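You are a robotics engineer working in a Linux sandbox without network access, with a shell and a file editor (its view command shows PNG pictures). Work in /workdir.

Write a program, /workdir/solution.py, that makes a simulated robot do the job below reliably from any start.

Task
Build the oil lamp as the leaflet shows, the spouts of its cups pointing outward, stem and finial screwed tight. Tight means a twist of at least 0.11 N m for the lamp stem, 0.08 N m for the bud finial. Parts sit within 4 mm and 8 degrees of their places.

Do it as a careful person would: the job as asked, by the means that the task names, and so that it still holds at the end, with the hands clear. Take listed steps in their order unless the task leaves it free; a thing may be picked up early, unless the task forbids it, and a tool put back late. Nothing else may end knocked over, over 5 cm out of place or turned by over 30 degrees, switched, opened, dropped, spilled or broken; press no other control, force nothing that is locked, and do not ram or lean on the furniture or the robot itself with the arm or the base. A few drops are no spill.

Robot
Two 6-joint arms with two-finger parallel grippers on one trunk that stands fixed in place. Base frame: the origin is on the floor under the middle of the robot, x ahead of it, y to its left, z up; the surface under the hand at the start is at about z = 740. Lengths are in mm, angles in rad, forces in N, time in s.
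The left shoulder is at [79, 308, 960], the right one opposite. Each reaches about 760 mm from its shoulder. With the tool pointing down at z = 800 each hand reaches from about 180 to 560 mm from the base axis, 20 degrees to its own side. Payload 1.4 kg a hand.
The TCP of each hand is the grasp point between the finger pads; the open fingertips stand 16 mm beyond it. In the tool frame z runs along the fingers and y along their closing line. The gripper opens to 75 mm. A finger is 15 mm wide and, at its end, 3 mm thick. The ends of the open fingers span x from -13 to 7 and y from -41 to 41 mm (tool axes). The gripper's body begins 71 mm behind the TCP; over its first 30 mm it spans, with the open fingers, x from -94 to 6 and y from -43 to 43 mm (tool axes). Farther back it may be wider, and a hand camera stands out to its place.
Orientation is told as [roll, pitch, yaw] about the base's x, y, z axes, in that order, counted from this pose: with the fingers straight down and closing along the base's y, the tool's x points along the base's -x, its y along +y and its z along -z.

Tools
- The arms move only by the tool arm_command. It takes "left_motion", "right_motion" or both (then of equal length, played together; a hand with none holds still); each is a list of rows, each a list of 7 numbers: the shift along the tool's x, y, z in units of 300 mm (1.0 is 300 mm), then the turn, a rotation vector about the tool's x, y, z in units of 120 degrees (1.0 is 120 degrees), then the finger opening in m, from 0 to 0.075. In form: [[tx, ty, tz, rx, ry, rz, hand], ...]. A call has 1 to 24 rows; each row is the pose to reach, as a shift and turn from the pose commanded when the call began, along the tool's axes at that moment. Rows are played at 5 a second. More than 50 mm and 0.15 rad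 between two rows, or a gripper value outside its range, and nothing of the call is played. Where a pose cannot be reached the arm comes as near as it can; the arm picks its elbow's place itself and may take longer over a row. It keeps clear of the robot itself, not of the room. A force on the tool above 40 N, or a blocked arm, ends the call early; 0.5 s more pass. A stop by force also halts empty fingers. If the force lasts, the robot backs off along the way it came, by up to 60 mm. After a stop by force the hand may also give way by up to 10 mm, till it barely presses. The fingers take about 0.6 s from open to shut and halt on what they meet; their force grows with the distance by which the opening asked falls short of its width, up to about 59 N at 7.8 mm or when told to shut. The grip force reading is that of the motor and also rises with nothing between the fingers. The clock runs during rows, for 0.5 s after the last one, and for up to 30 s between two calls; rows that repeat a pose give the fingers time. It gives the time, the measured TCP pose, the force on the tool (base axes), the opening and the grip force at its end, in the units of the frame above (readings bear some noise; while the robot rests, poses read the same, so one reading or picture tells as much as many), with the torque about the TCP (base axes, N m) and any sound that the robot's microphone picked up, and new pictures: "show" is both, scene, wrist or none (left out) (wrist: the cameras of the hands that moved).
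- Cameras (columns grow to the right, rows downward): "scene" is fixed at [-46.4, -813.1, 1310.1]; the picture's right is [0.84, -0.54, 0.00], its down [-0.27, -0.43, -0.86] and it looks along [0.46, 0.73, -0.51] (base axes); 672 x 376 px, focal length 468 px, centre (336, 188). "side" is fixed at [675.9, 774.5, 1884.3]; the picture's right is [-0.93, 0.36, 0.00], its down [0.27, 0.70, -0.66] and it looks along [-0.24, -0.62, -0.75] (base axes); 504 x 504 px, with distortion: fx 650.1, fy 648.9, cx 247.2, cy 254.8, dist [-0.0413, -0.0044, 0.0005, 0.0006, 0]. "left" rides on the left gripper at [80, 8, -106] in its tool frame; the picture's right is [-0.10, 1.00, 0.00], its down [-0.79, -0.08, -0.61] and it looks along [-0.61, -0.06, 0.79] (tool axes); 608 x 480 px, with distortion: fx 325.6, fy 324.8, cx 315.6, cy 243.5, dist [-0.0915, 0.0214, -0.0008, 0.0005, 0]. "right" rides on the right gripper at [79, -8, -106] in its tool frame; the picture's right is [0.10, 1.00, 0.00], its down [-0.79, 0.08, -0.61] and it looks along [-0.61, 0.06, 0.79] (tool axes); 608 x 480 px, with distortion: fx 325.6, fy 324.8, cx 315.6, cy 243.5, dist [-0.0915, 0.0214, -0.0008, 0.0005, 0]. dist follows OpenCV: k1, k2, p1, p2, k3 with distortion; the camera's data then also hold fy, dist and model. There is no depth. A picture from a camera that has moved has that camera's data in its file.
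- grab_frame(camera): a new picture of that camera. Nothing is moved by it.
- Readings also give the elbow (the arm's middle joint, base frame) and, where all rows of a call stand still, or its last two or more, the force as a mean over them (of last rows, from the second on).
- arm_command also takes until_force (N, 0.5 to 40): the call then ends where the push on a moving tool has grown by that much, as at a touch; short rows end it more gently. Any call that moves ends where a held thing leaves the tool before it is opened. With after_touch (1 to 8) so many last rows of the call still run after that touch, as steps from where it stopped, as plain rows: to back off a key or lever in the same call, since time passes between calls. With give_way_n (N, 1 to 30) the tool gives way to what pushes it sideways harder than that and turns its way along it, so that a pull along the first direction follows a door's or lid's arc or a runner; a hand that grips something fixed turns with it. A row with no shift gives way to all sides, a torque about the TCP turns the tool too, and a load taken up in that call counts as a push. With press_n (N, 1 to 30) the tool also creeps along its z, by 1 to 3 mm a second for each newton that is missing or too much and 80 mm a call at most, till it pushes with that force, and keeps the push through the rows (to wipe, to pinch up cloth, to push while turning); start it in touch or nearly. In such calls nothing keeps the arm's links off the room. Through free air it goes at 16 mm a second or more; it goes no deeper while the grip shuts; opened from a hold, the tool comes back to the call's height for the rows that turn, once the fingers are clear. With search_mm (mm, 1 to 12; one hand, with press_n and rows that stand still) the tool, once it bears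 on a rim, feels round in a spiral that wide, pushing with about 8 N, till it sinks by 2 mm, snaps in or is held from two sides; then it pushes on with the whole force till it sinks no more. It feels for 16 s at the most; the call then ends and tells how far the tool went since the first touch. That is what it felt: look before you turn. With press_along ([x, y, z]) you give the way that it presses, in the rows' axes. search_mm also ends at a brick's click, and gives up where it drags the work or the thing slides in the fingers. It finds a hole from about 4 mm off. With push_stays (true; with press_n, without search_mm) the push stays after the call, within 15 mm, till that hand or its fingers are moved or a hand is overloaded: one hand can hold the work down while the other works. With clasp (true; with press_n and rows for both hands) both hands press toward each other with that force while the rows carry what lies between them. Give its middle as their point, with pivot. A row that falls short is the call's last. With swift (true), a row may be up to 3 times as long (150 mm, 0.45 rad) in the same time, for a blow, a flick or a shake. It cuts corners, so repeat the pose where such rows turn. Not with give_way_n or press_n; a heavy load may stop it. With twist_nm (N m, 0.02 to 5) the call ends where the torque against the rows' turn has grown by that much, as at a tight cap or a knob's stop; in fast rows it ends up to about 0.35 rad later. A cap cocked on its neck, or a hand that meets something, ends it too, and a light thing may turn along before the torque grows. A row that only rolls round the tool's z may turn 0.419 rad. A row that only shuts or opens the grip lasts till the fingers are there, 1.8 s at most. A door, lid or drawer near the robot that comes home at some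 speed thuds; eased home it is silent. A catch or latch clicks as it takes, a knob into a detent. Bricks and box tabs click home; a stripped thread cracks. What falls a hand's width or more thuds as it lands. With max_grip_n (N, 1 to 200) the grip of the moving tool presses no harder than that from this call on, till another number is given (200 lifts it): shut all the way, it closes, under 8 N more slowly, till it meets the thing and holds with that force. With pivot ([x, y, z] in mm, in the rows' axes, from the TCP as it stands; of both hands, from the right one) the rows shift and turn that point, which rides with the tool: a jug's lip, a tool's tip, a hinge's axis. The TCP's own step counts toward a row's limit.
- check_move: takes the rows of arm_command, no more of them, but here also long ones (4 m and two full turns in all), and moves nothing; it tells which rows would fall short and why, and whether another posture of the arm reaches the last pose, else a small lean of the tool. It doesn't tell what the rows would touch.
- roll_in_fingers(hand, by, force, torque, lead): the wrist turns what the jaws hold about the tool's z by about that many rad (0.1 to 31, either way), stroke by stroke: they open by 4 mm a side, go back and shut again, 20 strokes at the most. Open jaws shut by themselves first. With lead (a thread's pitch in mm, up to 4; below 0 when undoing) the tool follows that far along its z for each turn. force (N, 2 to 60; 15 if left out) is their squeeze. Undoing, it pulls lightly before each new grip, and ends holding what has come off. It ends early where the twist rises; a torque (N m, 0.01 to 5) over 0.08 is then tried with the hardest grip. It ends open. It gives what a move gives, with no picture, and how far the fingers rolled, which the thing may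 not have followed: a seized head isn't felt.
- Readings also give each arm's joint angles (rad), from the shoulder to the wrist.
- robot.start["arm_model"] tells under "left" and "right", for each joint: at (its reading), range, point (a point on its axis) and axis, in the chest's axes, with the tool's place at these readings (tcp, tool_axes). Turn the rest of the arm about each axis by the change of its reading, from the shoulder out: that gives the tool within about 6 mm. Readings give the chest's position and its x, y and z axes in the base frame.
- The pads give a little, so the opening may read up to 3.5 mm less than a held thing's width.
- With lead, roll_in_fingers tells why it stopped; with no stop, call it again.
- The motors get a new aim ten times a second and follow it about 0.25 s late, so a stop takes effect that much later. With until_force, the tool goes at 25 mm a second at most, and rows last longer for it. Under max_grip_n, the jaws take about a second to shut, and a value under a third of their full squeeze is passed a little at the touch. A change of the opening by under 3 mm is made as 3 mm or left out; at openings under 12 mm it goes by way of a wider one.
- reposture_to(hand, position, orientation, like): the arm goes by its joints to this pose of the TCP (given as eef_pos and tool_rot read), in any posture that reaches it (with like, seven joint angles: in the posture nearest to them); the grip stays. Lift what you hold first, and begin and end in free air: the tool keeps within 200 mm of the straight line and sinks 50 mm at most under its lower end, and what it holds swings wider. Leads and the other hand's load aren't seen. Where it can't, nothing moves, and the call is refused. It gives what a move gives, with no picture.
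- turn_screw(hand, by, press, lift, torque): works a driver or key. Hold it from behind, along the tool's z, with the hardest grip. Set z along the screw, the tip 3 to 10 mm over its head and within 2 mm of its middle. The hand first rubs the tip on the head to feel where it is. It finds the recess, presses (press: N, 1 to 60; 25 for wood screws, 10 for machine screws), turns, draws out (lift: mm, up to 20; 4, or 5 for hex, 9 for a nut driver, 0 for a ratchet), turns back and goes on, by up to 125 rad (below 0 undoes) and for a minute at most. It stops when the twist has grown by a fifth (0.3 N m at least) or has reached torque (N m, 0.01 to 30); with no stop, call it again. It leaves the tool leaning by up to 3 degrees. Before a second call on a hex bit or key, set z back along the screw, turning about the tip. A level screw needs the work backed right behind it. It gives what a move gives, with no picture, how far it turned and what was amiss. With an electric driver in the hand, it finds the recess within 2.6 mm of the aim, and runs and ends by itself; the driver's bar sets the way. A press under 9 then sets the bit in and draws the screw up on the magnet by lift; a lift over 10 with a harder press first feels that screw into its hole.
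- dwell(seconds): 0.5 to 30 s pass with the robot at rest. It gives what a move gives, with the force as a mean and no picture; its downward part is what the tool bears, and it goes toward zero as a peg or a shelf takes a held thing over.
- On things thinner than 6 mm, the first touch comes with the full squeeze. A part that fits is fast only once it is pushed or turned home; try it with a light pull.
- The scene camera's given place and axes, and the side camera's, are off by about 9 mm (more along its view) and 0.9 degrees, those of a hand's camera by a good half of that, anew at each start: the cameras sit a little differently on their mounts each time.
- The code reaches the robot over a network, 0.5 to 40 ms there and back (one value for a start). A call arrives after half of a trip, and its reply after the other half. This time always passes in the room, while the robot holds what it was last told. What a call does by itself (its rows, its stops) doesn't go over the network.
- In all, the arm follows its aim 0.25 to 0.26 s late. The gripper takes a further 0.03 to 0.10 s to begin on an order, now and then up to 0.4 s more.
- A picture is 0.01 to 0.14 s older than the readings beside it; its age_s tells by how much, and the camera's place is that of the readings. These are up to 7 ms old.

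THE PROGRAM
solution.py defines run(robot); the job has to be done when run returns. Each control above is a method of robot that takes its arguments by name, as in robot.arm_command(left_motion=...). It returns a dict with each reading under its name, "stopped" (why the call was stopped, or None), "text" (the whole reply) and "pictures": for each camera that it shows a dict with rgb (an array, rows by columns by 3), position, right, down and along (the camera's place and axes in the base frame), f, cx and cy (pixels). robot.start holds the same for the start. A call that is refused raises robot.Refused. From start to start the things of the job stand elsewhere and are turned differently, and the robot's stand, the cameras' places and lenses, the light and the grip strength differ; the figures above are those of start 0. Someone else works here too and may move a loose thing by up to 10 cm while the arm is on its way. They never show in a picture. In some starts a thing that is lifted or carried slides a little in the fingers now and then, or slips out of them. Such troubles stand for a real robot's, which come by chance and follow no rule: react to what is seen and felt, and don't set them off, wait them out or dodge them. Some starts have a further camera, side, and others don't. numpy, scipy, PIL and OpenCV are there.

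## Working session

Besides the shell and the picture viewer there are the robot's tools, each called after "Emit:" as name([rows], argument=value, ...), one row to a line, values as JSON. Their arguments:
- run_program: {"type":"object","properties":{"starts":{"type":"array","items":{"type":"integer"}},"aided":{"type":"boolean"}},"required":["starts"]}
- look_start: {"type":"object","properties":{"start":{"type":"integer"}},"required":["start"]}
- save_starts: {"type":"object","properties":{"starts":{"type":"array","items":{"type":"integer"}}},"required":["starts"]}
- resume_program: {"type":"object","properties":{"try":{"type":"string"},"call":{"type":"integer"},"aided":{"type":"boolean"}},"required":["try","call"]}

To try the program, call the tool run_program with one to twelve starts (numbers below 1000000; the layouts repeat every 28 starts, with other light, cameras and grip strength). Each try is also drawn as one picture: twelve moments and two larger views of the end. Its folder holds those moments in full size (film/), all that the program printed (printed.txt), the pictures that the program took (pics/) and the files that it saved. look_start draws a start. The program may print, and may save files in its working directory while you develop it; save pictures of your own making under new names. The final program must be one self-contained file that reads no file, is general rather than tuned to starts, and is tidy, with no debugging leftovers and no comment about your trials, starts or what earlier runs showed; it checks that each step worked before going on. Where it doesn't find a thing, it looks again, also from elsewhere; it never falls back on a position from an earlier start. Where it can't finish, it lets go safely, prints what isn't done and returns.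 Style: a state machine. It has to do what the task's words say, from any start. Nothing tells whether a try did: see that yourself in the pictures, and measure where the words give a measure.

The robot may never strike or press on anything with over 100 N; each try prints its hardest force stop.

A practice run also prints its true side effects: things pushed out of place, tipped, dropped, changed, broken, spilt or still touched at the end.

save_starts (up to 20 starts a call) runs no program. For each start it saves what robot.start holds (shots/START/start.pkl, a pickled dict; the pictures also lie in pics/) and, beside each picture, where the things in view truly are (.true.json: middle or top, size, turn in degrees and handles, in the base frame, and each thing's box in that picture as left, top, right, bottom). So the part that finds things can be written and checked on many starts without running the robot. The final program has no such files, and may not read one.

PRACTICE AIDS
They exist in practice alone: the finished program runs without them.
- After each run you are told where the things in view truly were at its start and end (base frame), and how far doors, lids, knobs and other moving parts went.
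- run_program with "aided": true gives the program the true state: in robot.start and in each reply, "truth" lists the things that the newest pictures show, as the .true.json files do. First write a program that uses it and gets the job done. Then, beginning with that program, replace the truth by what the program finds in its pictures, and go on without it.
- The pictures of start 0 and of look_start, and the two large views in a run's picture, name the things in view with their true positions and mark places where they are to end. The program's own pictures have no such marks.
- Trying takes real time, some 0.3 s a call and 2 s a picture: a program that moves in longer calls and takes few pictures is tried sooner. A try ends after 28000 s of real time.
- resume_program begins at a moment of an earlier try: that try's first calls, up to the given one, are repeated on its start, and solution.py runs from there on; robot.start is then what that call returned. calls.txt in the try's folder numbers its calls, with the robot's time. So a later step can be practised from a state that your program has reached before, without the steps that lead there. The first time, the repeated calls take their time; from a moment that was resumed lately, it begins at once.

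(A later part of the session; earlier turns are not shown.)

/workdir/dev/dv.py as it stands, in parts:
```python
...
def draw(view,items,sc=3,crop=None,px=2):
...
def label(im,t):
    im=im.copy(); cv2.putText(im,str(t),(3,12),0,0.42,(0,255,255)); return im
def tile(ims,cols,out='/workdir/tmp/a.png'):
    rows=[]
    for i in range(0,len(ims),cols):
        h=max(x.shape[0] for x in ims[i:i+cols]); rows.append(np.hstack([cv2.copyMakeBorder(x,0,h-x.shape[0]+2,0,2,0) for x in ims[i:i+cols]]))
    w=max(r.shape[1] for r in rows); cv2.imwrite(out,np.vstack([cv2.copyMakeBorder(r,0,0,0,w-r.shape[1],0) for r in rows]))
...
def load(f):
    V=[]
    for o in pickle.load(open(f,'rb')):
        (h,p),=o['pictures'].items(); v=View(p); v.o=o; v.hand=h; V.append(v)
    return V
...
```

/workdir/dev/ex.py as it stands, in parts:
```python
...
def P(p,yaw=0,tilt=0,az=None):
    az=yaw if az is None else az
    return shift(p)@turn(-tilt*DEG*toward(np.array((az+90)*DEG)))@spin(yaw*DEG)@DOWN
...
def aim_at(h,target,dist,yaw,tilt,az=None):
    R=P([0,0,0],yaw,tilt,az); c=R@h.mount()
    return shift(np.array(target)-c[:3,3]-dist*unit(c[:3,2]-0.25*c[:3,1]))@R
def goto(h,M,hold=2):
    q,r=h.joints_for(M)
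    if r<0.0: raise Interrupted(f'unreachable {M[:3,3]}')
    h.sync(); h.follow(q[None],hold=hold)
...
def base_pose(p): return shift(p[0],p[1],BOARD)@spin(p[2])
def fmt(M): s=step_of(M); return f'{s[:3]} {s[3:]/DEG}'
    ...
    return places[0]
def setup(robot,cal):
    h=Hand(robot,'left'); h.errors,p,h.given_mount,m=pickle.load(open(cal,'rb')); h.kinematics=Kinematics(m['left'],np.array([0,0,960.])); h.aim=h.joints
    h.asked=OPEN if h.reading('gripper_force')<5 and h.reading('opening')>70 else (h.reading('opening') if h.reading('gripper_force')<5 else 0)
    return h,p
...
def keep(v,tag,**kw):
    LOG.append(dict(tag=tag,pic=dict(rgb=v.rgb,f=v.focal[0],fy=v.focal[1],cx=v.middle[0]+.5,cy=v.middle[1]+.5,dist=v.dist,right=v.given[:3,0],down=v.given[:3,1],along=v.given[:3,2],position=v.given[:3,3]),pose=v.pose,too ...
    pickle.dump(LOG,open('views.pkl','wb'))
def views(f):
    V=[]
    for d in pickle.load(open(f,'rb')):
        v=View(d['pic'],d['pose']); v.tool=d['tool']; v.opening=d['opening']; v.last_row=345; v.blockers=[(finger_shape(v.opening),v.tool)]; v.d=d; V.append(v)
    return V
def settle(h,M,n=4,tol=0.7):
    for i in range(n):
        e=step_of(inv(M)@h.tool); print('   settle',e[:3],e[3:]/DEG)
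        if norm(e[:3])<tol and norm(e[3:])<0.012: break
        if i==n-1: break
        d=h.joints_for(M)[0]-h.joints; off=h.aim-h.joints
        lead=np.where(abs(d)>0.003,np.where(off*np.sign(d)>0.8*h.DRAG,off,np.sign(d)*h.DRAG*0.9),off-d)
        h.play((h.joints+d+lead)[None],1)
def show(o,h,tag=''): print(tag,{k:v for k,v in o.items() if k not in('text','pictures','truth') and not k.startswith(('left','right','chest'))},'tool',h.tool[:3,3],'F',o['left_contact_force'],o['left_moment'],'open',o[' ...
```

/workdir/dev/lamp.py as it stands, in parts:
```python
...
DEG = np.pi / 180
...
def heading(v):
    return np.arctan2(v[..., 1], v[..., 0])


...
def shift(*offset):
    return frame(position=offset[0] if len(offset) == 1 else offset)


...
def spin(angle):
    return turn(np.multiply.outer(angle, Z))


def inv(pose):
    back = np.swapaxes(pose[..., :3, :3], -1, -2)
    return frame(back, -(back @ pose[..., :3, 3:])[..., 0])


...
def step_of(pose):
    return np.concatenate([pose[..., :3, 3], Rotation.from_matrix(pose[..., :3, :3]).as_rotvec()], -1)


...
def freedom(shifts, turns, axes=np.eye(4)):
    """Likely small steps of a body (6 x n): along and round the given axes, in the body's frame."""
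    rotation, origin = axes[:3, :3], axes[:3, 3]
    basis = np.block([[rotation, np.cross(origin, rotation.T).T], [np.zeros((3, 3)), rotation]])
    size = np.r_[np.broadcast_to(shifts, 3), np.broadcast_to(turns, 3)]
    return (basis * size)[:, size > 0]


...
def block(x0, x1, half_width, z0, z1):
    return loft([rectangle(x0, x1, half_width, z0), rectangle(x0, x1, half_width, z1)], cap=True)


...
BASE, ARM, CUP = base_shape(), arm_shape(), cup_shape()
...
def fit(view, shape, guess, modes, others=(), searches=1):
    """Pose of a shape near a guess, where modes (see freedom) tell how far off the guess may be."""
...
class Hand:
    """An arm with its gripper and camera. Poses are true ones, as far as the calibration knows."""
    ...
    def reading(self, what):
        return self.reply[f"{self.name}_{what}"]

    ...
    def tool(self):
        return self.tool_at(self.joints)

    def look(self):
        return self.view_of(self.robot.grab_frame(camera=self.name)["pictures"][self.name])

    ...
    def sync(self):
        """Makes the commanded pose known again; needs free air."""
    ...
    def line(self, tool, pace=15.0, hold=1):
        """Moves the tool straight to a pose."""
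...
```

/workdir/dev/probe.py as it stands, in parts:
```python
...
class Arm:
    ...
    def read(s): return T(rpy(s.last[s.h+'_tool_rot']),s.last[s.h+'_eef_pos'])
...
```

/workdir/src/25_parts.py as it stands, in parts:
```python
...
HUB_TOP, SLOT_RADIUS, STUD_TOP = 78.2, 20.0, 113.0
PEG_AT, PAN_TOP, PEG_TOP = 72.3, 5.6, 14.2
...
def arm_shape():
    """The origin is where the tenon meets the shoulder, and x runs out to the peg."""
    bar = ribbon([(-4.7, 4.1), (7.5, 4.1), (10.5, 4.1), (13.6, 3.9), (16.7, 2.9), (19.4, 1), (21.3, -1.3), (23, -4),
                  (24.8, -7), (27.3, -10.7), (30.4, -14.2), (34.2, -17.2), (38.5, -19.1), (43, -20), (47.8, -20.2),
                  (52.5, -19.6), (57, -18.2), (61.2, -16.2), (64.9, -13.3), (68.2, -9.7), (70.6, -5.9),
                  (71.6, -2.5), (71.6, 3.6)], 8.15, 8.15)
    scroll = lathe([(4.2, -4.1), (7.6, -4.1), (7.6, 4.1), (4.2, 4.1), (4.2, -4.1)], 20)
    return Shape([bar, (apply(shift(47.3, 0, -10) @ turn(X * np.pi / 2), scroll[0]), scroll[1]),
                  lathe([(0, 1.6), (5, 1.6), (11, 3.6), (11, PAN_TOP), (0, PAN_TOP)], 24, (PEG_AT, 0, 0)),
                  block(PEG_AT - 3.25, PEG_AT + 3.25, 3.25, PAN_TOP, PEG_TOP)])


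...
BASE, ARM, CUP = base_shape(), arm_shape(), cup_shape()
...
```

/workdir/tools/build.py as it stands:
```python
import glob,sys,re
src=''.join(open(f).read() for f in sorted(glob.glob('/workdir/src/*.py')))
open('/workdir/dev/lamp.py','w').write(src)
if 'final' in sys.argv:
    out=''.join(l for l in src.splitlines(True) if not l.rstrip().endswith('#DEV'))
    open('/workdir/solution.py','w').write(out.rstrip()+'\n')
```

Emit:
run_program(starts=[27], aided=true)

```text
start 27: the program ran to its end; ended at 72 s after 52 calls; force stops 0; side effects: diya arm4 is still touched; picture: runs/014_start27/film.png
truly, at the start (base frame, mm): lamp arm middle [404.0, 384.0, 780.0], turned 0.0 degrees; oil cup middle [328.0, -64.0, 762.0], turned 114.0 degrees; lamp arm middle [404.0, 342.0, 780.0], turned 0.0 degrees; oil cup middle [386.0, -342.0, 753.0], turned 20.0 degrees; lamp arm middle [404.0, 300.0, 780.0], turned 0.0 degrees; oil cup middle [240.0, -226.0, 762.0], turned -63.0 degrees; lamp arm middle [404.0, 258.0, 780.0], turned 0.0 degrees; oil cup middle [501.0, 88.0, 762.0], turned 64.0 degrees; lamp arm middle [404.0, 216.0, 780.0], turned 0.0 degrees; oil cup middle [246.0, -39.0, 762.0], turned -84.0 degrees; locking collar middle [239.0, 289.0, 757.0], turned 126.0 degrees; top dish middle [434.0, -201.0, 761.0], turned -169.0 degrees; lamp stem middle [236.0, 43.0, 761.0], turned 129.0 degrees; bud finial middle [416.0, -38.0, 760.0], turned -150.0 degrees; oil lamp base middle [375.0, 50.0, 805.0], turned -90.0 degrees; red felt board middle [365.0, 50.0, 762.0], turned -90.0 degrees
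truly, at the end (base frame, mm): lamp arm middle [404.0, 384.0, 780.0], turned 0.0 degrees; oil cup middle [328.0, -64.0, 762.0], turned 114.0 degrees; lamp arm middle [404.0, 342.0, 780.0], turned 0.0 degrees; oil cup middle [386.0, -342.0, 753.0], turned 20.0 degrees; lamp arm middle [404.0, 300.0, 780.0], turned 0.0 degrees; oil cup middle [240.0, -226.0, 762.0], turned -63.0 degrees; lamp arm middle [404.0, 258.0, 780.0], turned 0.0 degrees; oil cup middle [501.0, 88.0, 762.0], turned 64.0 degrees; lamp arm middle [399.0, 217.0, 894.0], turned 0.0 degrees; oil cup middle [246.0, -39.0, 762.0], turned -84.0 degrees; locking collar middle [239.0, 289.0, 757.0], turned 126.0 degrees; top dish middle [434.0, -201.0, 761.0], turned -169.0 degrees; lamp stem middle [238.0, 44.0, 760.0], turned 53.0 degrees; bud finial middle [418.0, -39.0, 760.0], turned -63.0 degrees; oil lamp base middle [375.0, 50.0, 805.0], turned -90.0 degrees; red felt board middle [365.0, 50.0, 762.0], turned -90.0 degrees
```

```bash
cd /workdir && d=$(ls -d runs/*_start27 | tail -1); cat $d/out.txt | cut -c1-220; tail -2 $d/calls.txt; cat > tools/vw.py <<'E'
import sys; sys.path.insert(0,'/workdir/dev')
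from ex import *
import lamp
V=views(sys.argv[1]); cols=int(sys.argv[2]); sc=float(sys.argv[3]); crop=list(map(int,sys.argv[4].split(','))); idx=list(map(int,sys.argv[5:])) or range(len(V))
ims=[]
for i in idx:
    d=V[i].d; items=[(getattr(lamp,n),M) for n,M in d.get('items',[])] or ([(ARM,d['M'])] if 'M' in d else [])
    ims.append(label(draw(V[i],items,sc,crop,3),f"{i} {d['tag']}"))
tile(ims,cols)
E
python tools/vw.py $d/views.pkl 3 2 200,80,440,340
```

```text
finger 0.7521250738418829 [1.1  0.23 2.3 ] [-0.7   0.05  0.21]
base 0.6739952928206623 409 [3.4  0.06 1.68] [ 0.56 -1.01 -1.17]
finger 0.7212384753524569 [0.77 0.15 2.54] [-0.66  0.19  0.21]
base 0.6942560922101789 389 [ 2.24 -1.94  0.62] [-0.07 -0.6   0.58]
finger 0.7056712070065635 [0.83 0.14 2.44] [-0.72  0.17  0.25]
base 0.6217079685621822 410 [-1.42 -1.58 -0.16] [-0.3  -0.14 -0.18]
base 0.7279066499512886 375 [ 0.67 -2.38 -0.11] [-0.44 -0.06 -0.19]
base 0.634379345517198 381 [-0.73 -0.63 -0.27] [-0.   -0.14 -0.11]
base 0.6968651972896521 470 [ 0.64 -0.91  0.94] [-0.13 -0.25 -0.09]
base 0.7251849586367756 397 [-0.05 -0.97  0.42] [-0.11 -0.29  0.01]
base 0.702833303244309 391 [-0.15  0.37 -0.76] [-0.21  0.01  0.21]
base 0.6499099755647588 459 [-0.14  0.13 -0.49] [-0.17  0.09  0.13]
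base 0.7018705960435815 410 [-1.06  0.18 -0.94] [-0.12  0.15  0.23]
base 0.709868940848423 397 [-0.45 -0.51 -0.92] [-0.19 -0.1  -0.18]
base 0.6609200053651261 434 [-1.12 -1.68  0.04] [ 0.    0.1  -0.12]
base 0.6886472769802954 464 [0.22 0.19 0.47] [-0.2  -0.03  0.13]
base 0.7114676503773363 376 [ 0.46 -0.19 -0.07] [-0.11  0.1  -0.22]
errors [ 0.    0.07  0.24  0.63 -1.08  0.4 ] [1.   0.26 2.45] [-0.68  0.05  0.24 -0.01 -0.    0.33  0.23] [array([369.68,  47.05,  -0.01])] 0.10747051239013672
[375.0, 50.0, 805.0]
arm 0.6101843209277895 [-11.3  167.77  36.15] [-0.48  2.12  0.15]
arm 0.6268011259291368 [-11.68 166.75  36.71] [-0.26  1.99  0.21]
   settle [2.13 1.01 1.62] [ 0.03  0.18 -0.21]
   settle [ 0.78  1.1  -0.22] [ 0.03  0.18 -0.32]
   settle [ 1.38 -0.48  0.  ] [ 0.02  0.18 -0.04]
   settle [ 1.38 -0.48  0.  ] [ 0.02  0.18 -0.04]
   settle [0.36 0.48 0.84] [ 0.03  0.18 -0.21]
   settle [0.16 0.48 0.94] [ 0.03  0.07 -0.21]
   settle [0.15 0.58 1.04] [-0.03  0.18 -0.27]
   settle [0.85 0.38 1.37] [-0.03  0.12 -0.15]
7.4
gripped {'stopped': None, 'time': 67.4} tool [363.13 213.53 801.54] F [3.3, -0.7, 1.0] [-0.03, 0.05, 0.02] open 7.4 57.1
[ 3.02  0.51 15.95] [ -0.33 179.87  -0.49]
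lifted {'stopped': None, 'time': 69.2} tool [360.82 213.82 819.25] F [-0.6, 0.2, -2.1] [-0.02, 0.03, 0.03] open 7.4 56.6
held 0.5900568023462488 [ 2.88  0.18 16.58] [ -0.89 179.83   0.49]
51 71.3 s grab_frame
52 72.4 s dwell
```

View /workdir/tmp/a.png

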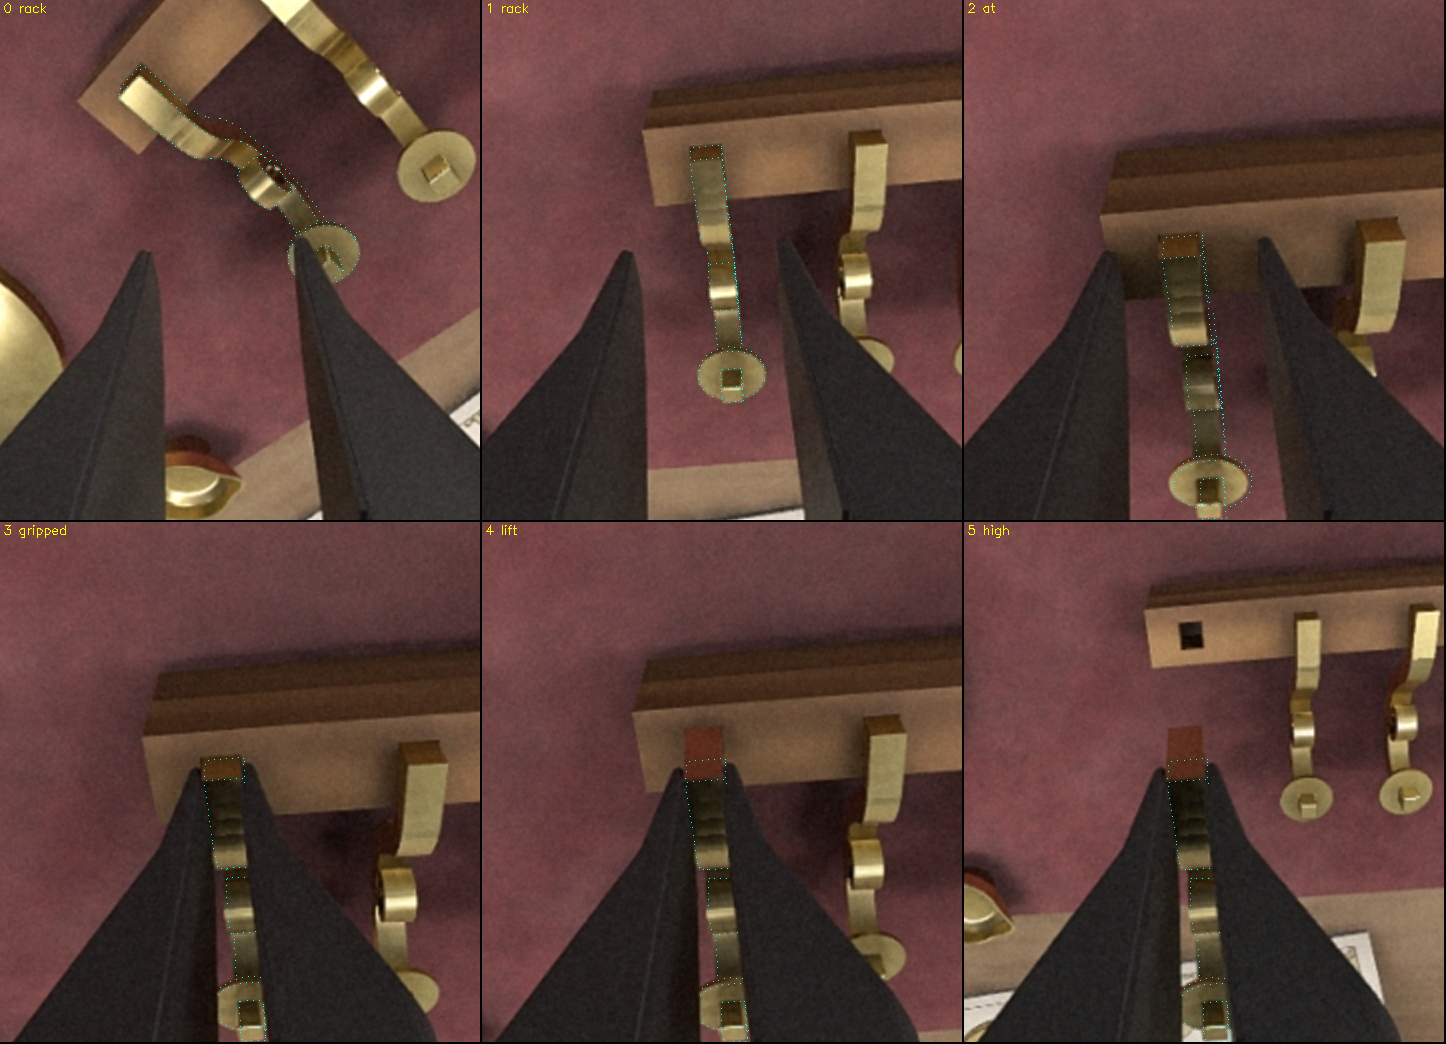

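```bash
cd /workdir && cat > solution.py <<'E'
import sys; sys.path.insert(0,'/workdir/dev')
from ex import *
def run(robot):
    sys.stdout=open('out.txt','w',buffering=1)
    h,p=setup(robot,'/workdir/tmp/cal27.pkl'); r=Hand(robot,'right'); H=pickle.load(open('/workdir/tmp/H.pkl','rb'))
    B=base_pose(p); h.sync()
    A=shift(330,-20,900)@spin(-20*DEG); goto(h,A@inv(H))
    for yaw,tilt in ((70,42),(40,42),(75,50)):
        try: goto(r,aim_at(r,A[:3,3]+[25,-10,-10],215,yaw,tilt))
        except Interrupted as e: print(e); continue
        v=r.look(); f=fit(v,ARM,A,freedom(7,2*DEG,shift(ARM.centre)),searches=3); keep(v,'side',M=f.pose); print(f.score)
    r.synced=False
    goto(r,P([200,-480,1000],-40))
    A=B@shift(20,0,HUB_TOP)
    goto(h,shift(0,0,60)@A@inv(H)); h.line(shift(0,0,22)@A@inv(H))
    v=h.look(); f=fit(v,BASE,B,freedom(2,.5*DEG,shift(0,0,70)),[(ARM,v.tool@H)]); print(f.score,fmt(inv(B)@f.pose)); keep(v,'hover',items=[('ARM',v.tool@H),('BASE',f.pose)])
    robot.dwell(seconds=.5)
E
```

```text
(no output)
```

Emit:
resume_program(try="runs/014_start27", call=52, aided=true)

```text
start 27: the program crashed; ended at 72 s after 0 calls; force stops 0; side effects: diya arm4 is still touched; picture: runs/015_start27/film.png
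truly, at the start (base frame, mm): lamp arm middle [404.0, 384.0, 780.0], turned 0.0 degrees; oil cup middle [328.0, -64.0, 762.0], turned 114.0 degrees; lamp arm middle [404.0, 342.0, 780.0], turned 0.0 degrees; oil cup middle [386.0, -342.0, 753.0], turned 20.0 degrees; lamp arm middle [404.0, 300.0, 780.0], turned 0.0 degrees; oil cup middle [240.0, -226.0, 762.0], turned -63.0 degrees; lamp arm middle [404.0, 258.0, 780.0], turned 0.0 degrees; oil cup middle [501.0, 88.0, 762.0], turned 64.0 degrees; lamp arm middle [404.0, 216.0, 780.0], turned 0.0 degrees; oil cup middle [246.0, -39.0, 762.0], turned -84.0 degrees; locking collar middle [239.0, 289.0, 757.0], turned 126.0 degrees; top dish middle [434.0, -201.0, 761.0], turned -169.0 degrees; lamp stem middle [236.0, 43.0, 761.0], turned 129.0 degrees; bud finial middle [416.0, -38.0, 760.0], turned -150.0 degrees; oil lamp base middle [375.0, 50.0, 805.0], turned -90.0 degrees; red felt board middle [365.0, 50.0, 762.0], turned -90.0 degrees
truly, at the end (base frame, mm): lamp arm middle [404.0, 384.0, 780.0], turned 0.0 degrees; oil cup middle [328.0, -64.0, 762.0], turned 114.0 degrees; lamp arm middle [404.0, 342.0, 780.0], turned 0.0 degrees; oil cup middle [386.0, -342.0, 753.0], turned 20.0 degrees; lamp arm middle [404.0, 300.0, 780.0], turned 0.0 degrees; oil cup middle [240.0, -226.0, 762.0], turned -63.0 degrees; lamp arm middle [404.0, 258.0, 780.0], turned 0.0 degrees; oil cup middle [501.0, 88.0, 762.0], turned 64.0 degrees; lamp arm middle [399.0, 217.0, 894.0], turned 0.0 degrees; oil cup middle [246.0, -39.0, 762.0], turned -84.0 degrees; locking collar middle [239.0, 289.0, 757.0], turned 126.0 degrees; top dish middle [434.0, -201.0, 761.0], turned -169.0 degrees; lamp stem middle [238.0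, 44.0, 760.0], turned 53.0 degrees; bud finial middle [418.0, -39.0, 760.0], turned -63.0 degrees; oil lamp base middle [375.0, 50.0, 805.0], turned -90.0 degrees; red felt board middle [365.0, 50.0, 762.0], turned -90.0 degrees
Traceback (most recent call last):
  File "solution.py", line 5, in run
    h,p=setup(robot,'/workdir/tmp/cal27.pkl'); r=Hand(robot,'right'); H=pickle.load(open('/workdir/tmp/H.pkl','rb'))
        ~~~~~^^^^^^^^^^^^^^^^^^^^^^^^^^^^^^^^
  File "/workdir/dev/ex.py", line 37, in setup
    h=Hand(robot,'left'); h.errors,p,h.given_mount,m=pickle.load(open(cal,'rb')); h.kinematics=Kinematics(m['left'],np.array([0,0,960.])); h.aim=h.joints
  File "/workdir/dev/lamp.py", line 490, in __init__
    self.given_mount = inv(self.read_pose()) @ View(robot.start["pictures"][name]).given
                                                    ~~~~~~~~~~~~~~~~~~~~~~~^^^^^^
KeyError: 'left'
```

```bash
cd /workdir && d=$(ls -d runs/*_start27 | tail -1); echo $d; cat $d/out.txt | cut -c1-220; tail -1 $d/calls.txt; python tools/vw.py $d/views.pkl 2 2 140,30,500,340
```

```text
runs/015_start27
52 72.4 s dwellTraceback (most recent call last):
  File "/workdir/tools/vw.py", line 4, in <module>
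    V=views(sys.argv[1]); cols=int(sys.argv[2]); sc=float(sys.argv[3]); crop=list(map(int,sys.argv[4].split(','))); idx=list(map(int,sys.argv[5:])) or range(len(V))
  File "/workdir/dev/ex.py", line 46, in views
    for d in pickle.load(open(f,'rb')):
                         ~~~~^^^^^^^^
FileNotFoundError: [Errno 2] No such file or directory: 'runs/015_start27/views.pkl'
```

View /workdir/tmp/a.png

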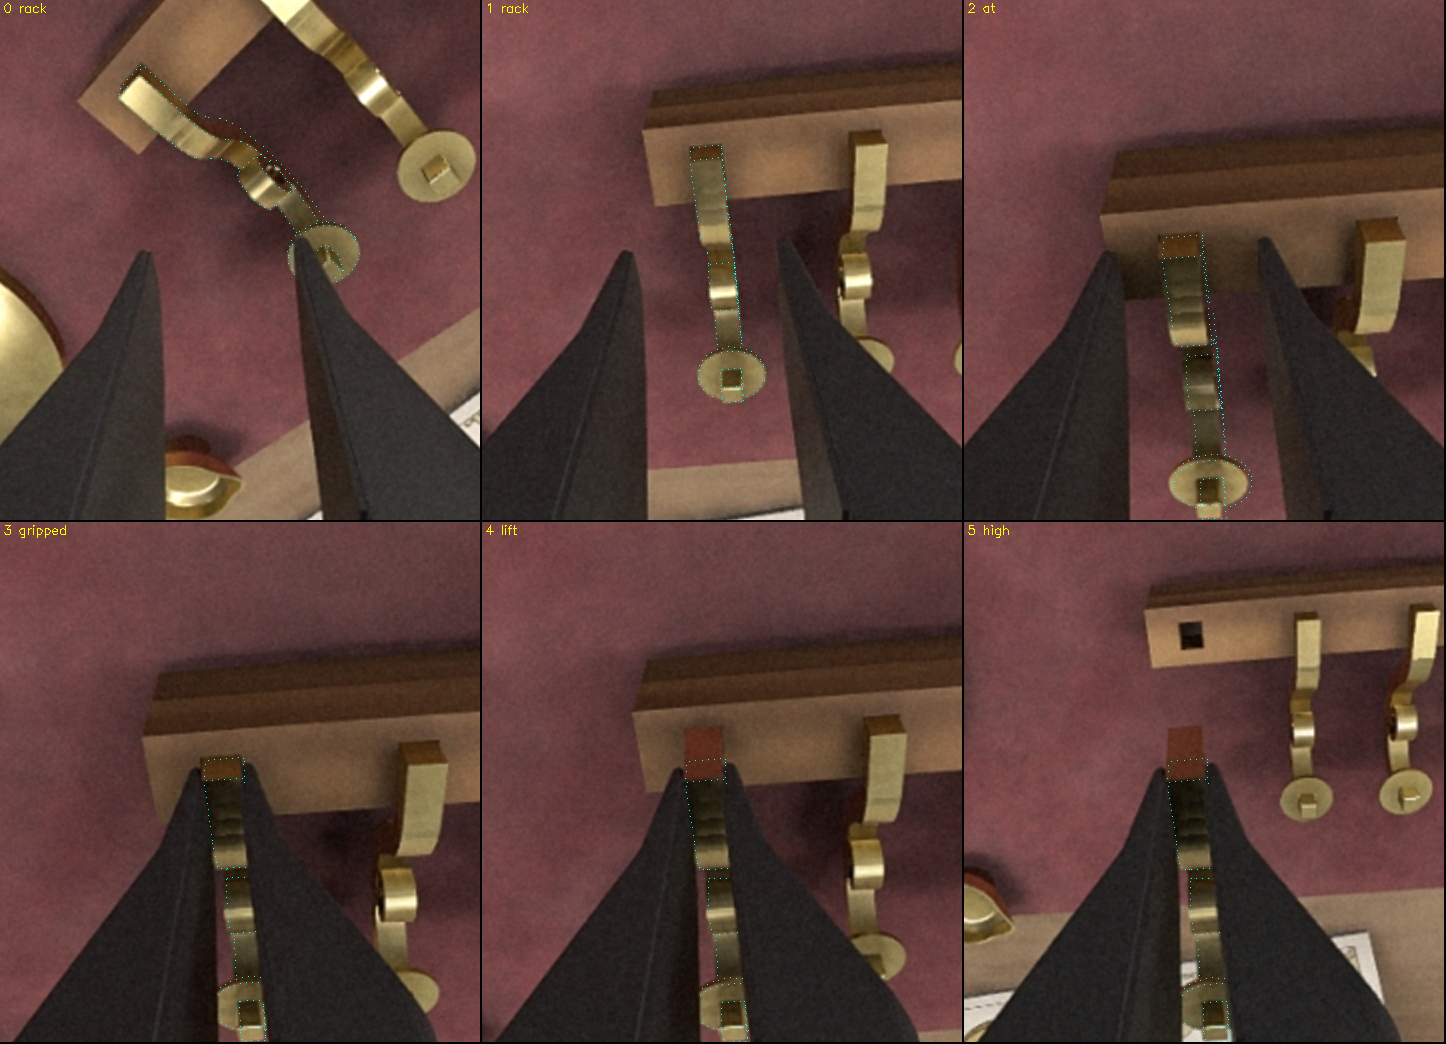

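```bash
cd /workdir && python - <<'E'
s=open('dev/ex.py').read()
a=s.index('def setup'); b=s.index('LOG=[]')
s=s[:a]+'''def setup(robot,cal,start=27):
    now=robot.start; robot.start=pickle.load(open(f'/workdir/shots/{start}/start.pkl','rb'))
    h=Hand(robot,'left'); h.other=Hand(robot,'right'); robot.start=now; h.reply=h.other.reply=now
    h.errors,p,_,_=pickle.load(open(cal,'rb')); h.aim=h.joints
    h.asked=h.reading('opening') if h.reading('gripper_force')<8 else 0
    return h,p
'''+s[b:]
open('dev/ex.py','w').write(s)
E
sed -i "s/r=Hand(robot,'right')/r=h.other/" solution.py; rm tmp/a.png
```

```text
(no output)
```

Emit:
resume_program(try="runs/014_start27", call=52, aided=true)

```text
start 27: the program ran to its end; ended at 93 s after 15 calls; force stops 0; side effects: diya arm4 is still touched; picture: runs/016_start27/film.png
truly, at the start (base frame, mm): lamp arm middle [404.0, 384.0, 780.0], turned 0.0 degrees; oil cup middle [328.0, -64.0, 762.0], turned 114.0 degrees; lamp arm middle [404.0, 342.0, 780.0], turned 0.0 degrees; oil cup middle [386.0, -342.0, 753.0], turned 20.0 degrees; lamp arm middle [404.0, 300.0, 780.0], turned 0.0 degrees; oil cup middle [240.0, -226.0, 762.0], turned -63.0 degrees; lamp arm middle [404.0, 258.0, 780.0], turned 0.0 degrees; oil cup middle [501.0, 88.0, 762.0], turned 64.0 degrees; lamp arm middle [404.0, 216.0, 780.0], turned 0.0 degrees; oil cup middle [246.0, -39.0, 762.0], turned -84.0 degrees; locking collar middle [239.0, 289.0, 757.0], turned 126.0 degrees; top dish middle [434.0, -201.0, 761.0], turned -169.0 degrees; lamp stem middle [236.0, 43.0, 761.0], turned 129.0 degrees; bud finial middle [416.0, -38.0, 760.0], turned -150.0 degrees; oil lamp base middle [375.0, 50.0, 805.0], turned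 -90.0 degrees; red felt board middle [365.0, 50.0, 762.0], turned -90.0 degrees
truly, at the end (base frame, mm): lamp arm middle [404.0, 384.0, 780.0], turned 0.0 degrees; oil cup middle [328.0, -64.0, 762.0], turned 114.0 degrees; lamp arm middle [404.0, 342.0, 780.0], turned 0.0 degrees; oil cup middle [386.0, -342.0, 753.0], turned 20.0 degrees; lamp arm middle [404.0, 300.0, 780.0], turned 0.0 degrees; oil cup middle [240.0, -226.0, 762.0], turned -63.0 degrees; lamp arm middle [404.0, 258.0, 780.0], turned 0.0 degrees; oil cup middle [501.0, 88.0, 762.0], turned 64.0 degrees; lamp arm middle [435.0, 52.0, 842.0], turned 0.0 degrees; oil cup middle [246.0, -39.0, 762.0], turned -84.0 degrees; locking collar middle [239.0, 289.0, 757.0], turned 126.0 degrees; top dish middle [434.0, -201.0, 761.0], turned -169.0 degrees; lamp stem middle [238.0, 44.0, 760.0], turned 53.0 degrees; bud finial middle [418.0, -39.0, 760.0], turned -63.0 degrees; oil lamp base middle [375.0, 50.0, 805.0], turned -90.0 degrees; red felt board middle [365.0, 50.0, 762.0], turned -90.0 degrees
```

```bash
cd /workdir && d=$(ls -d runs/*_start27 | tail -1); echo $d; cat $d/out.txt | cut -c1-220; tail -1 $d/calls.txt; python tools/vw.py $d/views.pkl 2 2 140,30,500,340
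```

```text
runs/016_start27
right hand out of reach, approached as far as the arm can
0.2853920448499834
0.13645236946746173
0.6647312318098594 [-0.46 -2.34  1.05] [-0.26 -0.05 -0.18]
67 92.9 s dwell
```

View /workdir/tmp/a.png

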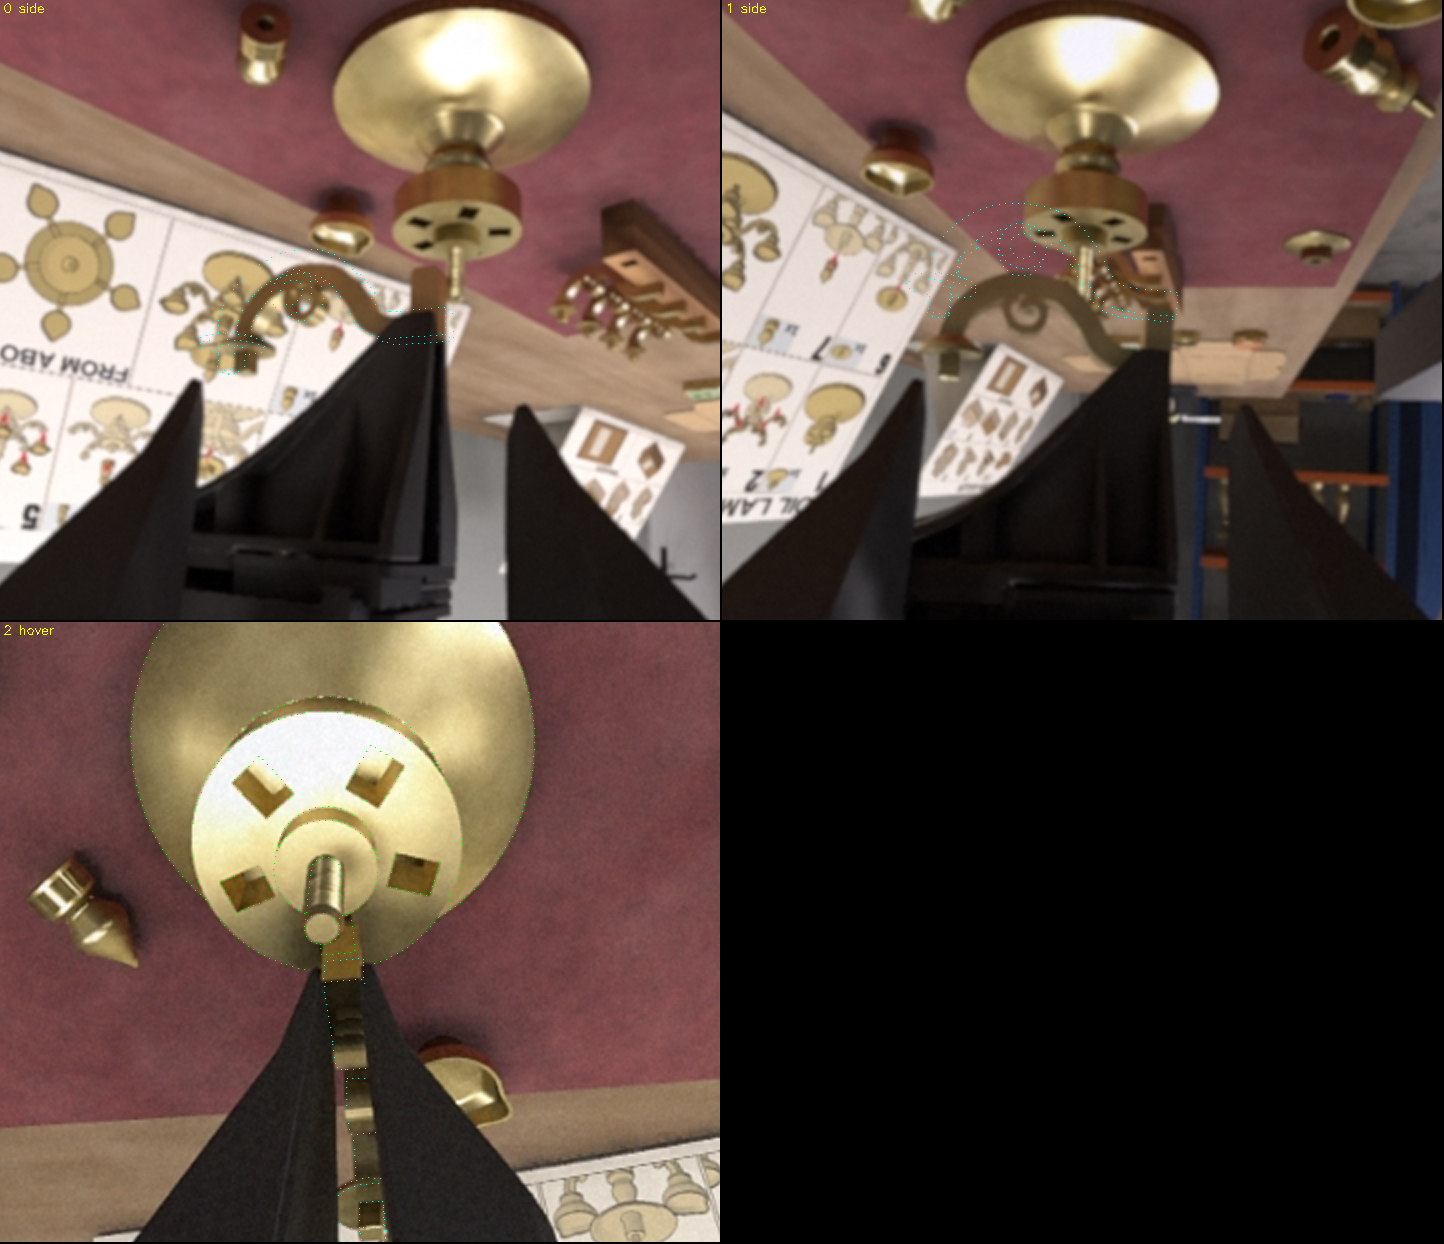

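```bash
cd /workdir && cat > tmp/t13.py <<'E'
import sys; sys.path.insert(0,'/workdir/dev')
from ex import *
V=views('/workdir/runs/016_start27/views.pkl')
im=cv2.resize(V[0].rgb[150:200,335:385,::-1],None,fx=8,fy=8,interpolation=cv2.INTER_CUBIC)
im2=cv2.resize(V[1].rgb[160:215,335:385,::-1],None,fx=8,fy=8,interpolation=cv2.INTER_CUBIC)
tile([im,im2],2)
E
python tmp/t13.py
python - <<'E'
s=open('/workdir/src/25_parts.py').read()
s=s.replace("PAN_TOP, PEG_TOP)])","PAN_TOP, PEG_TOP), block(-4.7, 4.9, 3.9, -14.5, 0.5)])")
open('/workdir/src/25_parts.py','w').write(s)
E
python tools/build.py
cat >> dev/ex.py <<'E'
class Rig:
    def __init__(s,h,B,shape,H,name,seat):
        s.h,s.B,s.shape,s.H,s.name,s.seat=h,B,shape,H,name,seat; s.extra=[]
    def see(s,tag=None,hs=.4):
        h=s.h; v=h.look(); o=[(sh,s.B@M) for sh,M in s.extra]
        f=fit(v,BASE,s.B,freedom(2,[.3*DEG,.3*DEG,1.5*DEG],shift(0,0,70)),[(s.shape,v.tool@s.H)]+o); s.B=f.pose
        g=fit(v,s.shape,v.tool@s.H,freedom(hs,1*DEG),[(BASE,s.B)]+o); s.H=inv(v.tool)@g.pose
        e=step_of(inv(s.B@s.seat)@g.pose)
        if tag: keep(v,tag,items=[(s.name,g.pose),('BASE',s.B)]); print(f'  {tag} sc {f.score:.2f} {g.score:.2f} rel',e[:3],e[3:]/DEG,'H',s.H[:3,3],'B',s.B[:3,3],round(heading(s.B[:3,0])/DEG,1))
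        return e
    def goal(s,d,yaw=0): return s.B@s.seat@shift(d)@spin(yaw*DEG)@inv(s.H)
E
cat > solution.py <<'E'
import sys; sys.path.insert(0,'/workdir/dev')
from ex import *
def run(robot):
    sys.stdout=open('out.txt','w',buffering=1)
    h,p=setup(robot,'/workdir/tmp/cal27.pkl'); H=pickle.load(open('/workdir/tmp/H.pkl','rb'))
    g=Rig(h,base_pose(p),ARM,H,'ARM',shift(20,0,HUB_TOP)); h.sync()
    for dx,dy in [(0,0),(0,0),(1.5,0),(-1.5,0),(0,1.5),(0,-1.5),(2.5,0),(-2.5,0),(0,2.5),(0,-2.5)]:
        print('TRY',dx,dy)
        h.line(g.goal([dx,dy,30])); g.see(); h.line(g.goal([dx,dy,19]),5)
        for i in range(2): g.see(); settle(h,g.goal([dx,dy,18]),2,0.3)
        g.see('hover')
        h.line(g.goal([dx,dy,8]),2); show(h.reply,h); g.see('mid')
        h.line(g.goal([dx,dy,-8]),4); show(h.reply,h); g.see('down')
        h.line(shift(0,0,20)@h.tool,4)
E
```

```text
(no output)
```

Emit:
resume_program(try="runs/016_start27", call=67)

```text
start 27: the program ran to its end; ended at 190 s after 129 calls; force stops 0; side effects: diya arm4 is still touched; picture: runs/017_start27/film.png
truly, at the start (base frame, mm): lamp arm middle [404.0, 384.0, 780.0], turned 0.0 degrees; oil cup middle [328.0, -64.0, 762.0], turned 114.0 degrees; lamp arm middle [404.0, 342.0, 780.0], turned 0.0 degrees; oil cup middle [386.0, -342.0, 753.0], turned 20.0 degrees; lamp arm middle [404.0, 300.0, 780.0], turned 0.0 degrees; oil cup middle [240.0, -226.0, 762.0], turned -63.0 degrees; lamp arm middle [404.0, 258.0, 780.0], turned 0.0 degrees; oil cup middle [501.0, 88.0, 762.0], turned 64.0 degrees; lamp arm middle [404.0, 216.0, 780.0], turned 0.0 degrees; oil cup middle [246.0, -39.0, 762.0], turned -84.0 degrees; locking collar middle [239.0, 289.0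, 757.0], turned 126.0 degrees; top dish middle [434.0, -201.0, 761.0], turned -169.0 degrees; lamp stem middle [236.0, 43.0, 761.0], turned 129.0 degrees; bud finial middle [416.0, -38.0, 760.0], turned -150.0 degrees; oil lamp base middle [375.0, 50.0, 805.0], turned -90.0 degrees; red felt board middle [365.0, 50.0, 762.0], turned -90.0 degrees
truly, at the end (base frame, mm): lamp arm middle [404.0, 384.0, 780.0], turned 0.0 degrees; oil cup middle [328.0, -64.0, 762.0], turned 114.0 degrees; lamp arm middle [404.0, 342.0, 780.0], turned 0.0 degrees; oil cup middle [386.0, -342.0, 753.0], turned 20.0 degrees; lamp arm middle [404.0, 300.0, 780.0], turned 0.0 degrees; oil cup middle [240.0, -226.0, 762.0], turned -63.0 degrees; lamp arm middle [404.0, 258.0, 780.0], turned 0.0 degrees; oil cup middle [501.0, 88.0, 762.0], turned 64.0 degrees; lamp arm middle [432.0, 48.0, 851.0], turned 0.0 degrees; oil cup middle [246.0, -39.0, 762.0], turned -84.0 degrees; locking collar middle [239.0, 289.0, 757.0], turned 126.0 degrees; top dish middle [434.0, -201.0, 761.0], turned -169.0 degrees; lamp stem middle [238.0, 44.0, 760.0], turned 53.0 degrees; bud finial middle [417.0, -39.0, 760.0], turned -63.0 degrees; oil lamp base middle [375.0, 50.0, 805.0], turned -90.0 degrees; red felt board middle [365.0, 50.0, 762.0], turned -90.0 degrees
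```

```bash
cd /workdir && d=$(ls -d runs/*_start27 | tail -1); echo $d; grep -v settle $d/out.txt | cut -c1-200 | sed "s/{'stopped': None, //"; tail -1 $d/calls.txt
```

```text
runs/017_start27
TRY 0 0
  hover sc 0.69 0.51 rel [ 0.62 -2.18 17.31] [-0.8  -0.26  0.2 ] H [ 3.19  0.02 16.18] B [369.05  44.76 749.76] -0.6
 'time': 99.8} tool [395.38  41.87 859.4 ] F [0.2, -0.3, 5.5] [0.03, 0.08, 0.02] open 7.4 56.5
  mid sc 0.69 0.53 rel [ 3.65 -4.1  15.96] [-1.66 -0.99  0.19] H [ 3.19  0.05 16.2 ] B [368.99  46.08 748.93] -0.8
 'time': 102.0} tool [394.96  41.79 858.18] F [2.2, -1.1, 13.1] [0.02, 0.1, 0.08] open 7.4 57.3
  down sc 0.67 0.53 rel [ 3.45 -4.05 15.97] [-2.   -1.21  0.03] H [ 3.2   0.01 16.19] B [369.23  46.21 748.09] -0.8
TRY 0 0
  hover sc 0.69 0.54 rel [-0.61  0.25 12.77] [ 1.2   0.34 -0.68] H [ 3.21  0.18 16.16] B [368.87  44.93 750.49] -0.7
 'time': 109.6} tool [392.66  46.5  849.39] F [3.9, -2.7, -1.1] [0.0, 0.01, -0.05] open 7.4 57.1
  mid sc 0.67 0.55 rel [-0.61  0.12  4.72] [ 0.97  0.21 -0.55] H [ 3.14  0.25 16.2 ] B [370.52  46.47 750.34] -0.3
 'time': 111.2} tool [392.94  47.09 844.12] F [4.3, -3.4, 5.3] [0.11, 0.0, -0.07] open 7.4 56.7
  down sc 0.68 0.53 rel [-0.59  0.25  0.26] [0.01 0.31 0.01] H [ 3.13  0.22 16.25] B [370.43  46.76 749.56] -0.3
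TRY 1.5 0
  hover sc 0.68 0.48 rel [ 1.72  1.05 17.53] [ 0.59  0.1  -0.09] H [ 3.04 -0.11 16.35] B [370.65  47.35 750.28] -0.4
 'time': 119.1} tool [394.71  48.49 859.94] F [4.9, -2.4, 6.6] [0.08, 0.04, 0.03] open 7.4 57.2
  mid sc 0.68 0.50 rel [ 1.68  1.12 15.76] [ 0.21 -0.39 -0.  ] H [ 3.02 -0.12 16.38] B [370.58  46.85 749.57] -0.4
 'time': 121.1} tool [394.32  48.57 858.3 ] F [2.3, -1.2, 13.9] [0.11, 0.02, 0.02] open 7.4 57.3
  down sc 0.67 0.50 rel [ 1.71  1.35 15.8 ] [-1.17  0.    0.63] H [ 3.02 -0.12 16.4 ] B [370.05  46.93 748.  ] -0.5
TRY -1.5 0
  hover sc 0.69 0.51 rel [-2.06  0.59 17.53] [ 0.32 -0.17 -0.28] H [ 3.06 -0.03 16.44] B [369.07  45.51 749.82] -0.6
 'time': 127.2} tool [390.83  47.31 859.38] F [-0.3, 0.5, 4.9] [0.07, 0.06, 0.0] open 7.4 57.0
  mid sc 0.69 0.52 rel [-2.02  0.61 15.76] [ 0.18 -0.14 -0.2 ] H [ 3.01  0.05 16.44] B [369.86  46.65 748.88] -0.3
 'time': 129.1} tool [390.43  47.49 858.43] F [3.5, -1.2, 14.3] [0.11, 0.11, -0.02] open 7.4 57.1
  down sc 0.68 0.51 rel [-1.97  1.01 15.67] [-1.57  0.28  0.43] H [ 2.98  0.17 16.47] B [369.5   46.43 748.26] -0.5
TRY 0 1.5
  hover sc 0.69 0.51 rel [-1.17  2.48 15.8 ] [ 0.65  0.27 -0.16] H [ 3.11  0.03 16.41] B [368.04  46.49 749.7 ] -0.7
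 'time': 137.1} tool [391.79  48.47 859.48] F [3.4, -2.6, 7.5] [0.09, 0.07, -0.02] open 7.4 56.6
  mid sc 0.69 0.50 rel [-1.28  2.5  15.77] [ 0.61  0.2  -0.19] H [ 3.12  0.07 16.38] B [369.83  46.21 749.12] -0.4
 'time': 139.0} tool [391.77  49.27 858.49] F [3.6, -1.7, 14.3] [0.09, 0.05, 0.01] open 7.4 57.5
  down sc 0.68 0.51 rel [-1.36  2.78 15.85] [-0.33  0.23  0.27] H [ 3.13  0.13 16.34] B [370.14  46.51 748.29] -0.4
TRY 0 -1.5
  hover sc 0.68 0.53 rel [-0.59 -0.13 10.92] [ 0.59  0.32 -0.09] H [ 3.16  0.07 16.27] B [370.27  46.76 750.39] -0.4
 'time': 146.5} tool [392.75  46.79 850.8 ] F [3.5, -2.2, -0.7] [0.02, 0.03, 0.04] open 7.4 57.4
  mid sc 0.68 0.52 rel [-0.57  0.19  6.16] [ 0.38  0.26 -0.48] H [ 3.13  0.33 16.27] B [370.61  46.84 750.23] -0.3
 'time': 148.1} tool [393.23  46.8  843.42] F [0.7, -1.2, 6.6] [0.1, -0.03, -0.08] open 7.4 57.0
  down sc 0.68 0.51 rel [-0.21  0.05  0.14] [-0.48  0.04  0.3 ] H [ 3.19  0.08 16.3 ] B [370.09  46.64 748.67] -0.3
TRY 2.5 0
  hover sc 0.68 0.48 rel [ 3.45  0.03 18.99] [ 0.08 -0.12  0.02] H [ 3.25 -0.   16.18] B [367.79  45.36 749.65] -0.7
 'time': 156.4} tool [394.76  44.11 859.36] F [4.5, -1.2, 8.4] [0.06, 0.0, -0.01] open 7.4 57.0
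  mid sc 0.67 0.48 rel [ 3.04 -0.23 16.05] [ 0.01 -0.15  0.01] H [ 3.24  0.03 16.16] B [368.59  44.74 749.18] -0.7
 'time': 158.4} tool [394.54  44.72 858.55] F [2.9, -0.4, 14.6] [0.07, 0.03, 0.02] open 7.4 57.1
  down sc 0.68 0.49 rel [ 2.81 -0.27 16.04] [-0.5  -0.44  0.04] H [ 3.27  0.03 16.15] B [368.61  44.87 748.2 ] -0.6
TRY -2.5 0
  hover sc 0.69 0.56 rel [-2.76 -0.25 16.18] [-0.23  0.19 -0.31] H [ 3.3   0.06 16.12] B [371.54  46.98 750.53] -0.3
 'time': 165.9} tool [392.22  46.74 852.61] F [-0.8, 0.2, 0.0] [0.0, 0.03, -0.03] open 7.4 56.6
  mid sc 0.69 0.55 rel [-0.89 -0.18  8.93] [-0.13 -0.55  0.24] H [ 3.3  -0.06 16.11] B [370.27  47.27 749.43] -0.4
 'time': 167.7} tool [391.41  45.45 843.44] F [2.8, -1.8, 9.0] [0.01, 0.05, 0.03] open 7.4 57.3
  down sc 0.68 0.57 rel [-0.8  -0.27  0.43] [ 0.13 -0.45  0.39] H [ 3.28 -0.25 16.09] B [369.35  46.03 749.  ] -0.6
TRY 0 2.5
  hover sc 0.68 0.50 rel [ 2.52 -0.05 19.01] [-0.7  -0.33  0.16] H [ 3.33  0.07 16.07] B [370.98  46.73 750.75] -0.3
 'time': 175.8} tool [395.62  47.7  859.21] F [2.4, -2.4, 7.9] [0.0, 0.06, -0.01] open 7.4 56.6
  mid sc 0.68 0.49 rel [ 2.34  0.06 16.13] [-0.92 -0.53  0.16] H [ 3.3   0.05 16.05] B [370.38  47.74 749.07] -0.4
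 'time': 178.0} tool [394.18  45.95 858.48] F [3.5, -1.3, 14.6] [0.05, 0.06, 0.02] open 7.4 56.9
  down sc 0.68 0.50 rel [ 2.11  0.16 16.07] [-1.26 -1.02  0.19] H [ 3.31  0.03 16.05] B [369.04  46.33 747.98] -0.7
TRY 0 -2.5
  hover sc 0.68 0.52 rel [-0.85 -3.38 17.85] [ 0.17  0.39 -0.25] H [ 3.36  0.05 16.01] B [369.4   47.59 749.9 ] -0.4
 'time': 185.9} tool [393.38  44.   859.31] F [4.4, -2.9, 8.4] [0.03, 0.03, -0.02] open 7.4 56.9
  mid sc 0.68 0.53 rel [-0.2  -3.16 16.19] [-0.66  0.44  0.13] H [ 3.33 -0.04 16.01] B [370.59  46.87 748.98] -0.4
 'time': 188.2} tool [391.74  42.74 858.68] F [3.5, -1.5, 13.2] [0.06, 0.08, -0.07] open 7.4 56.6
  down sc 0.68 0.53 rel [-0.41 -3.11 16.16] [-1.23  0.08  0.26] H [ 3.34 -0.01 16.03] B [369.21  45.69 748.2 ] -0.6
196 190.2 s arm_command
```

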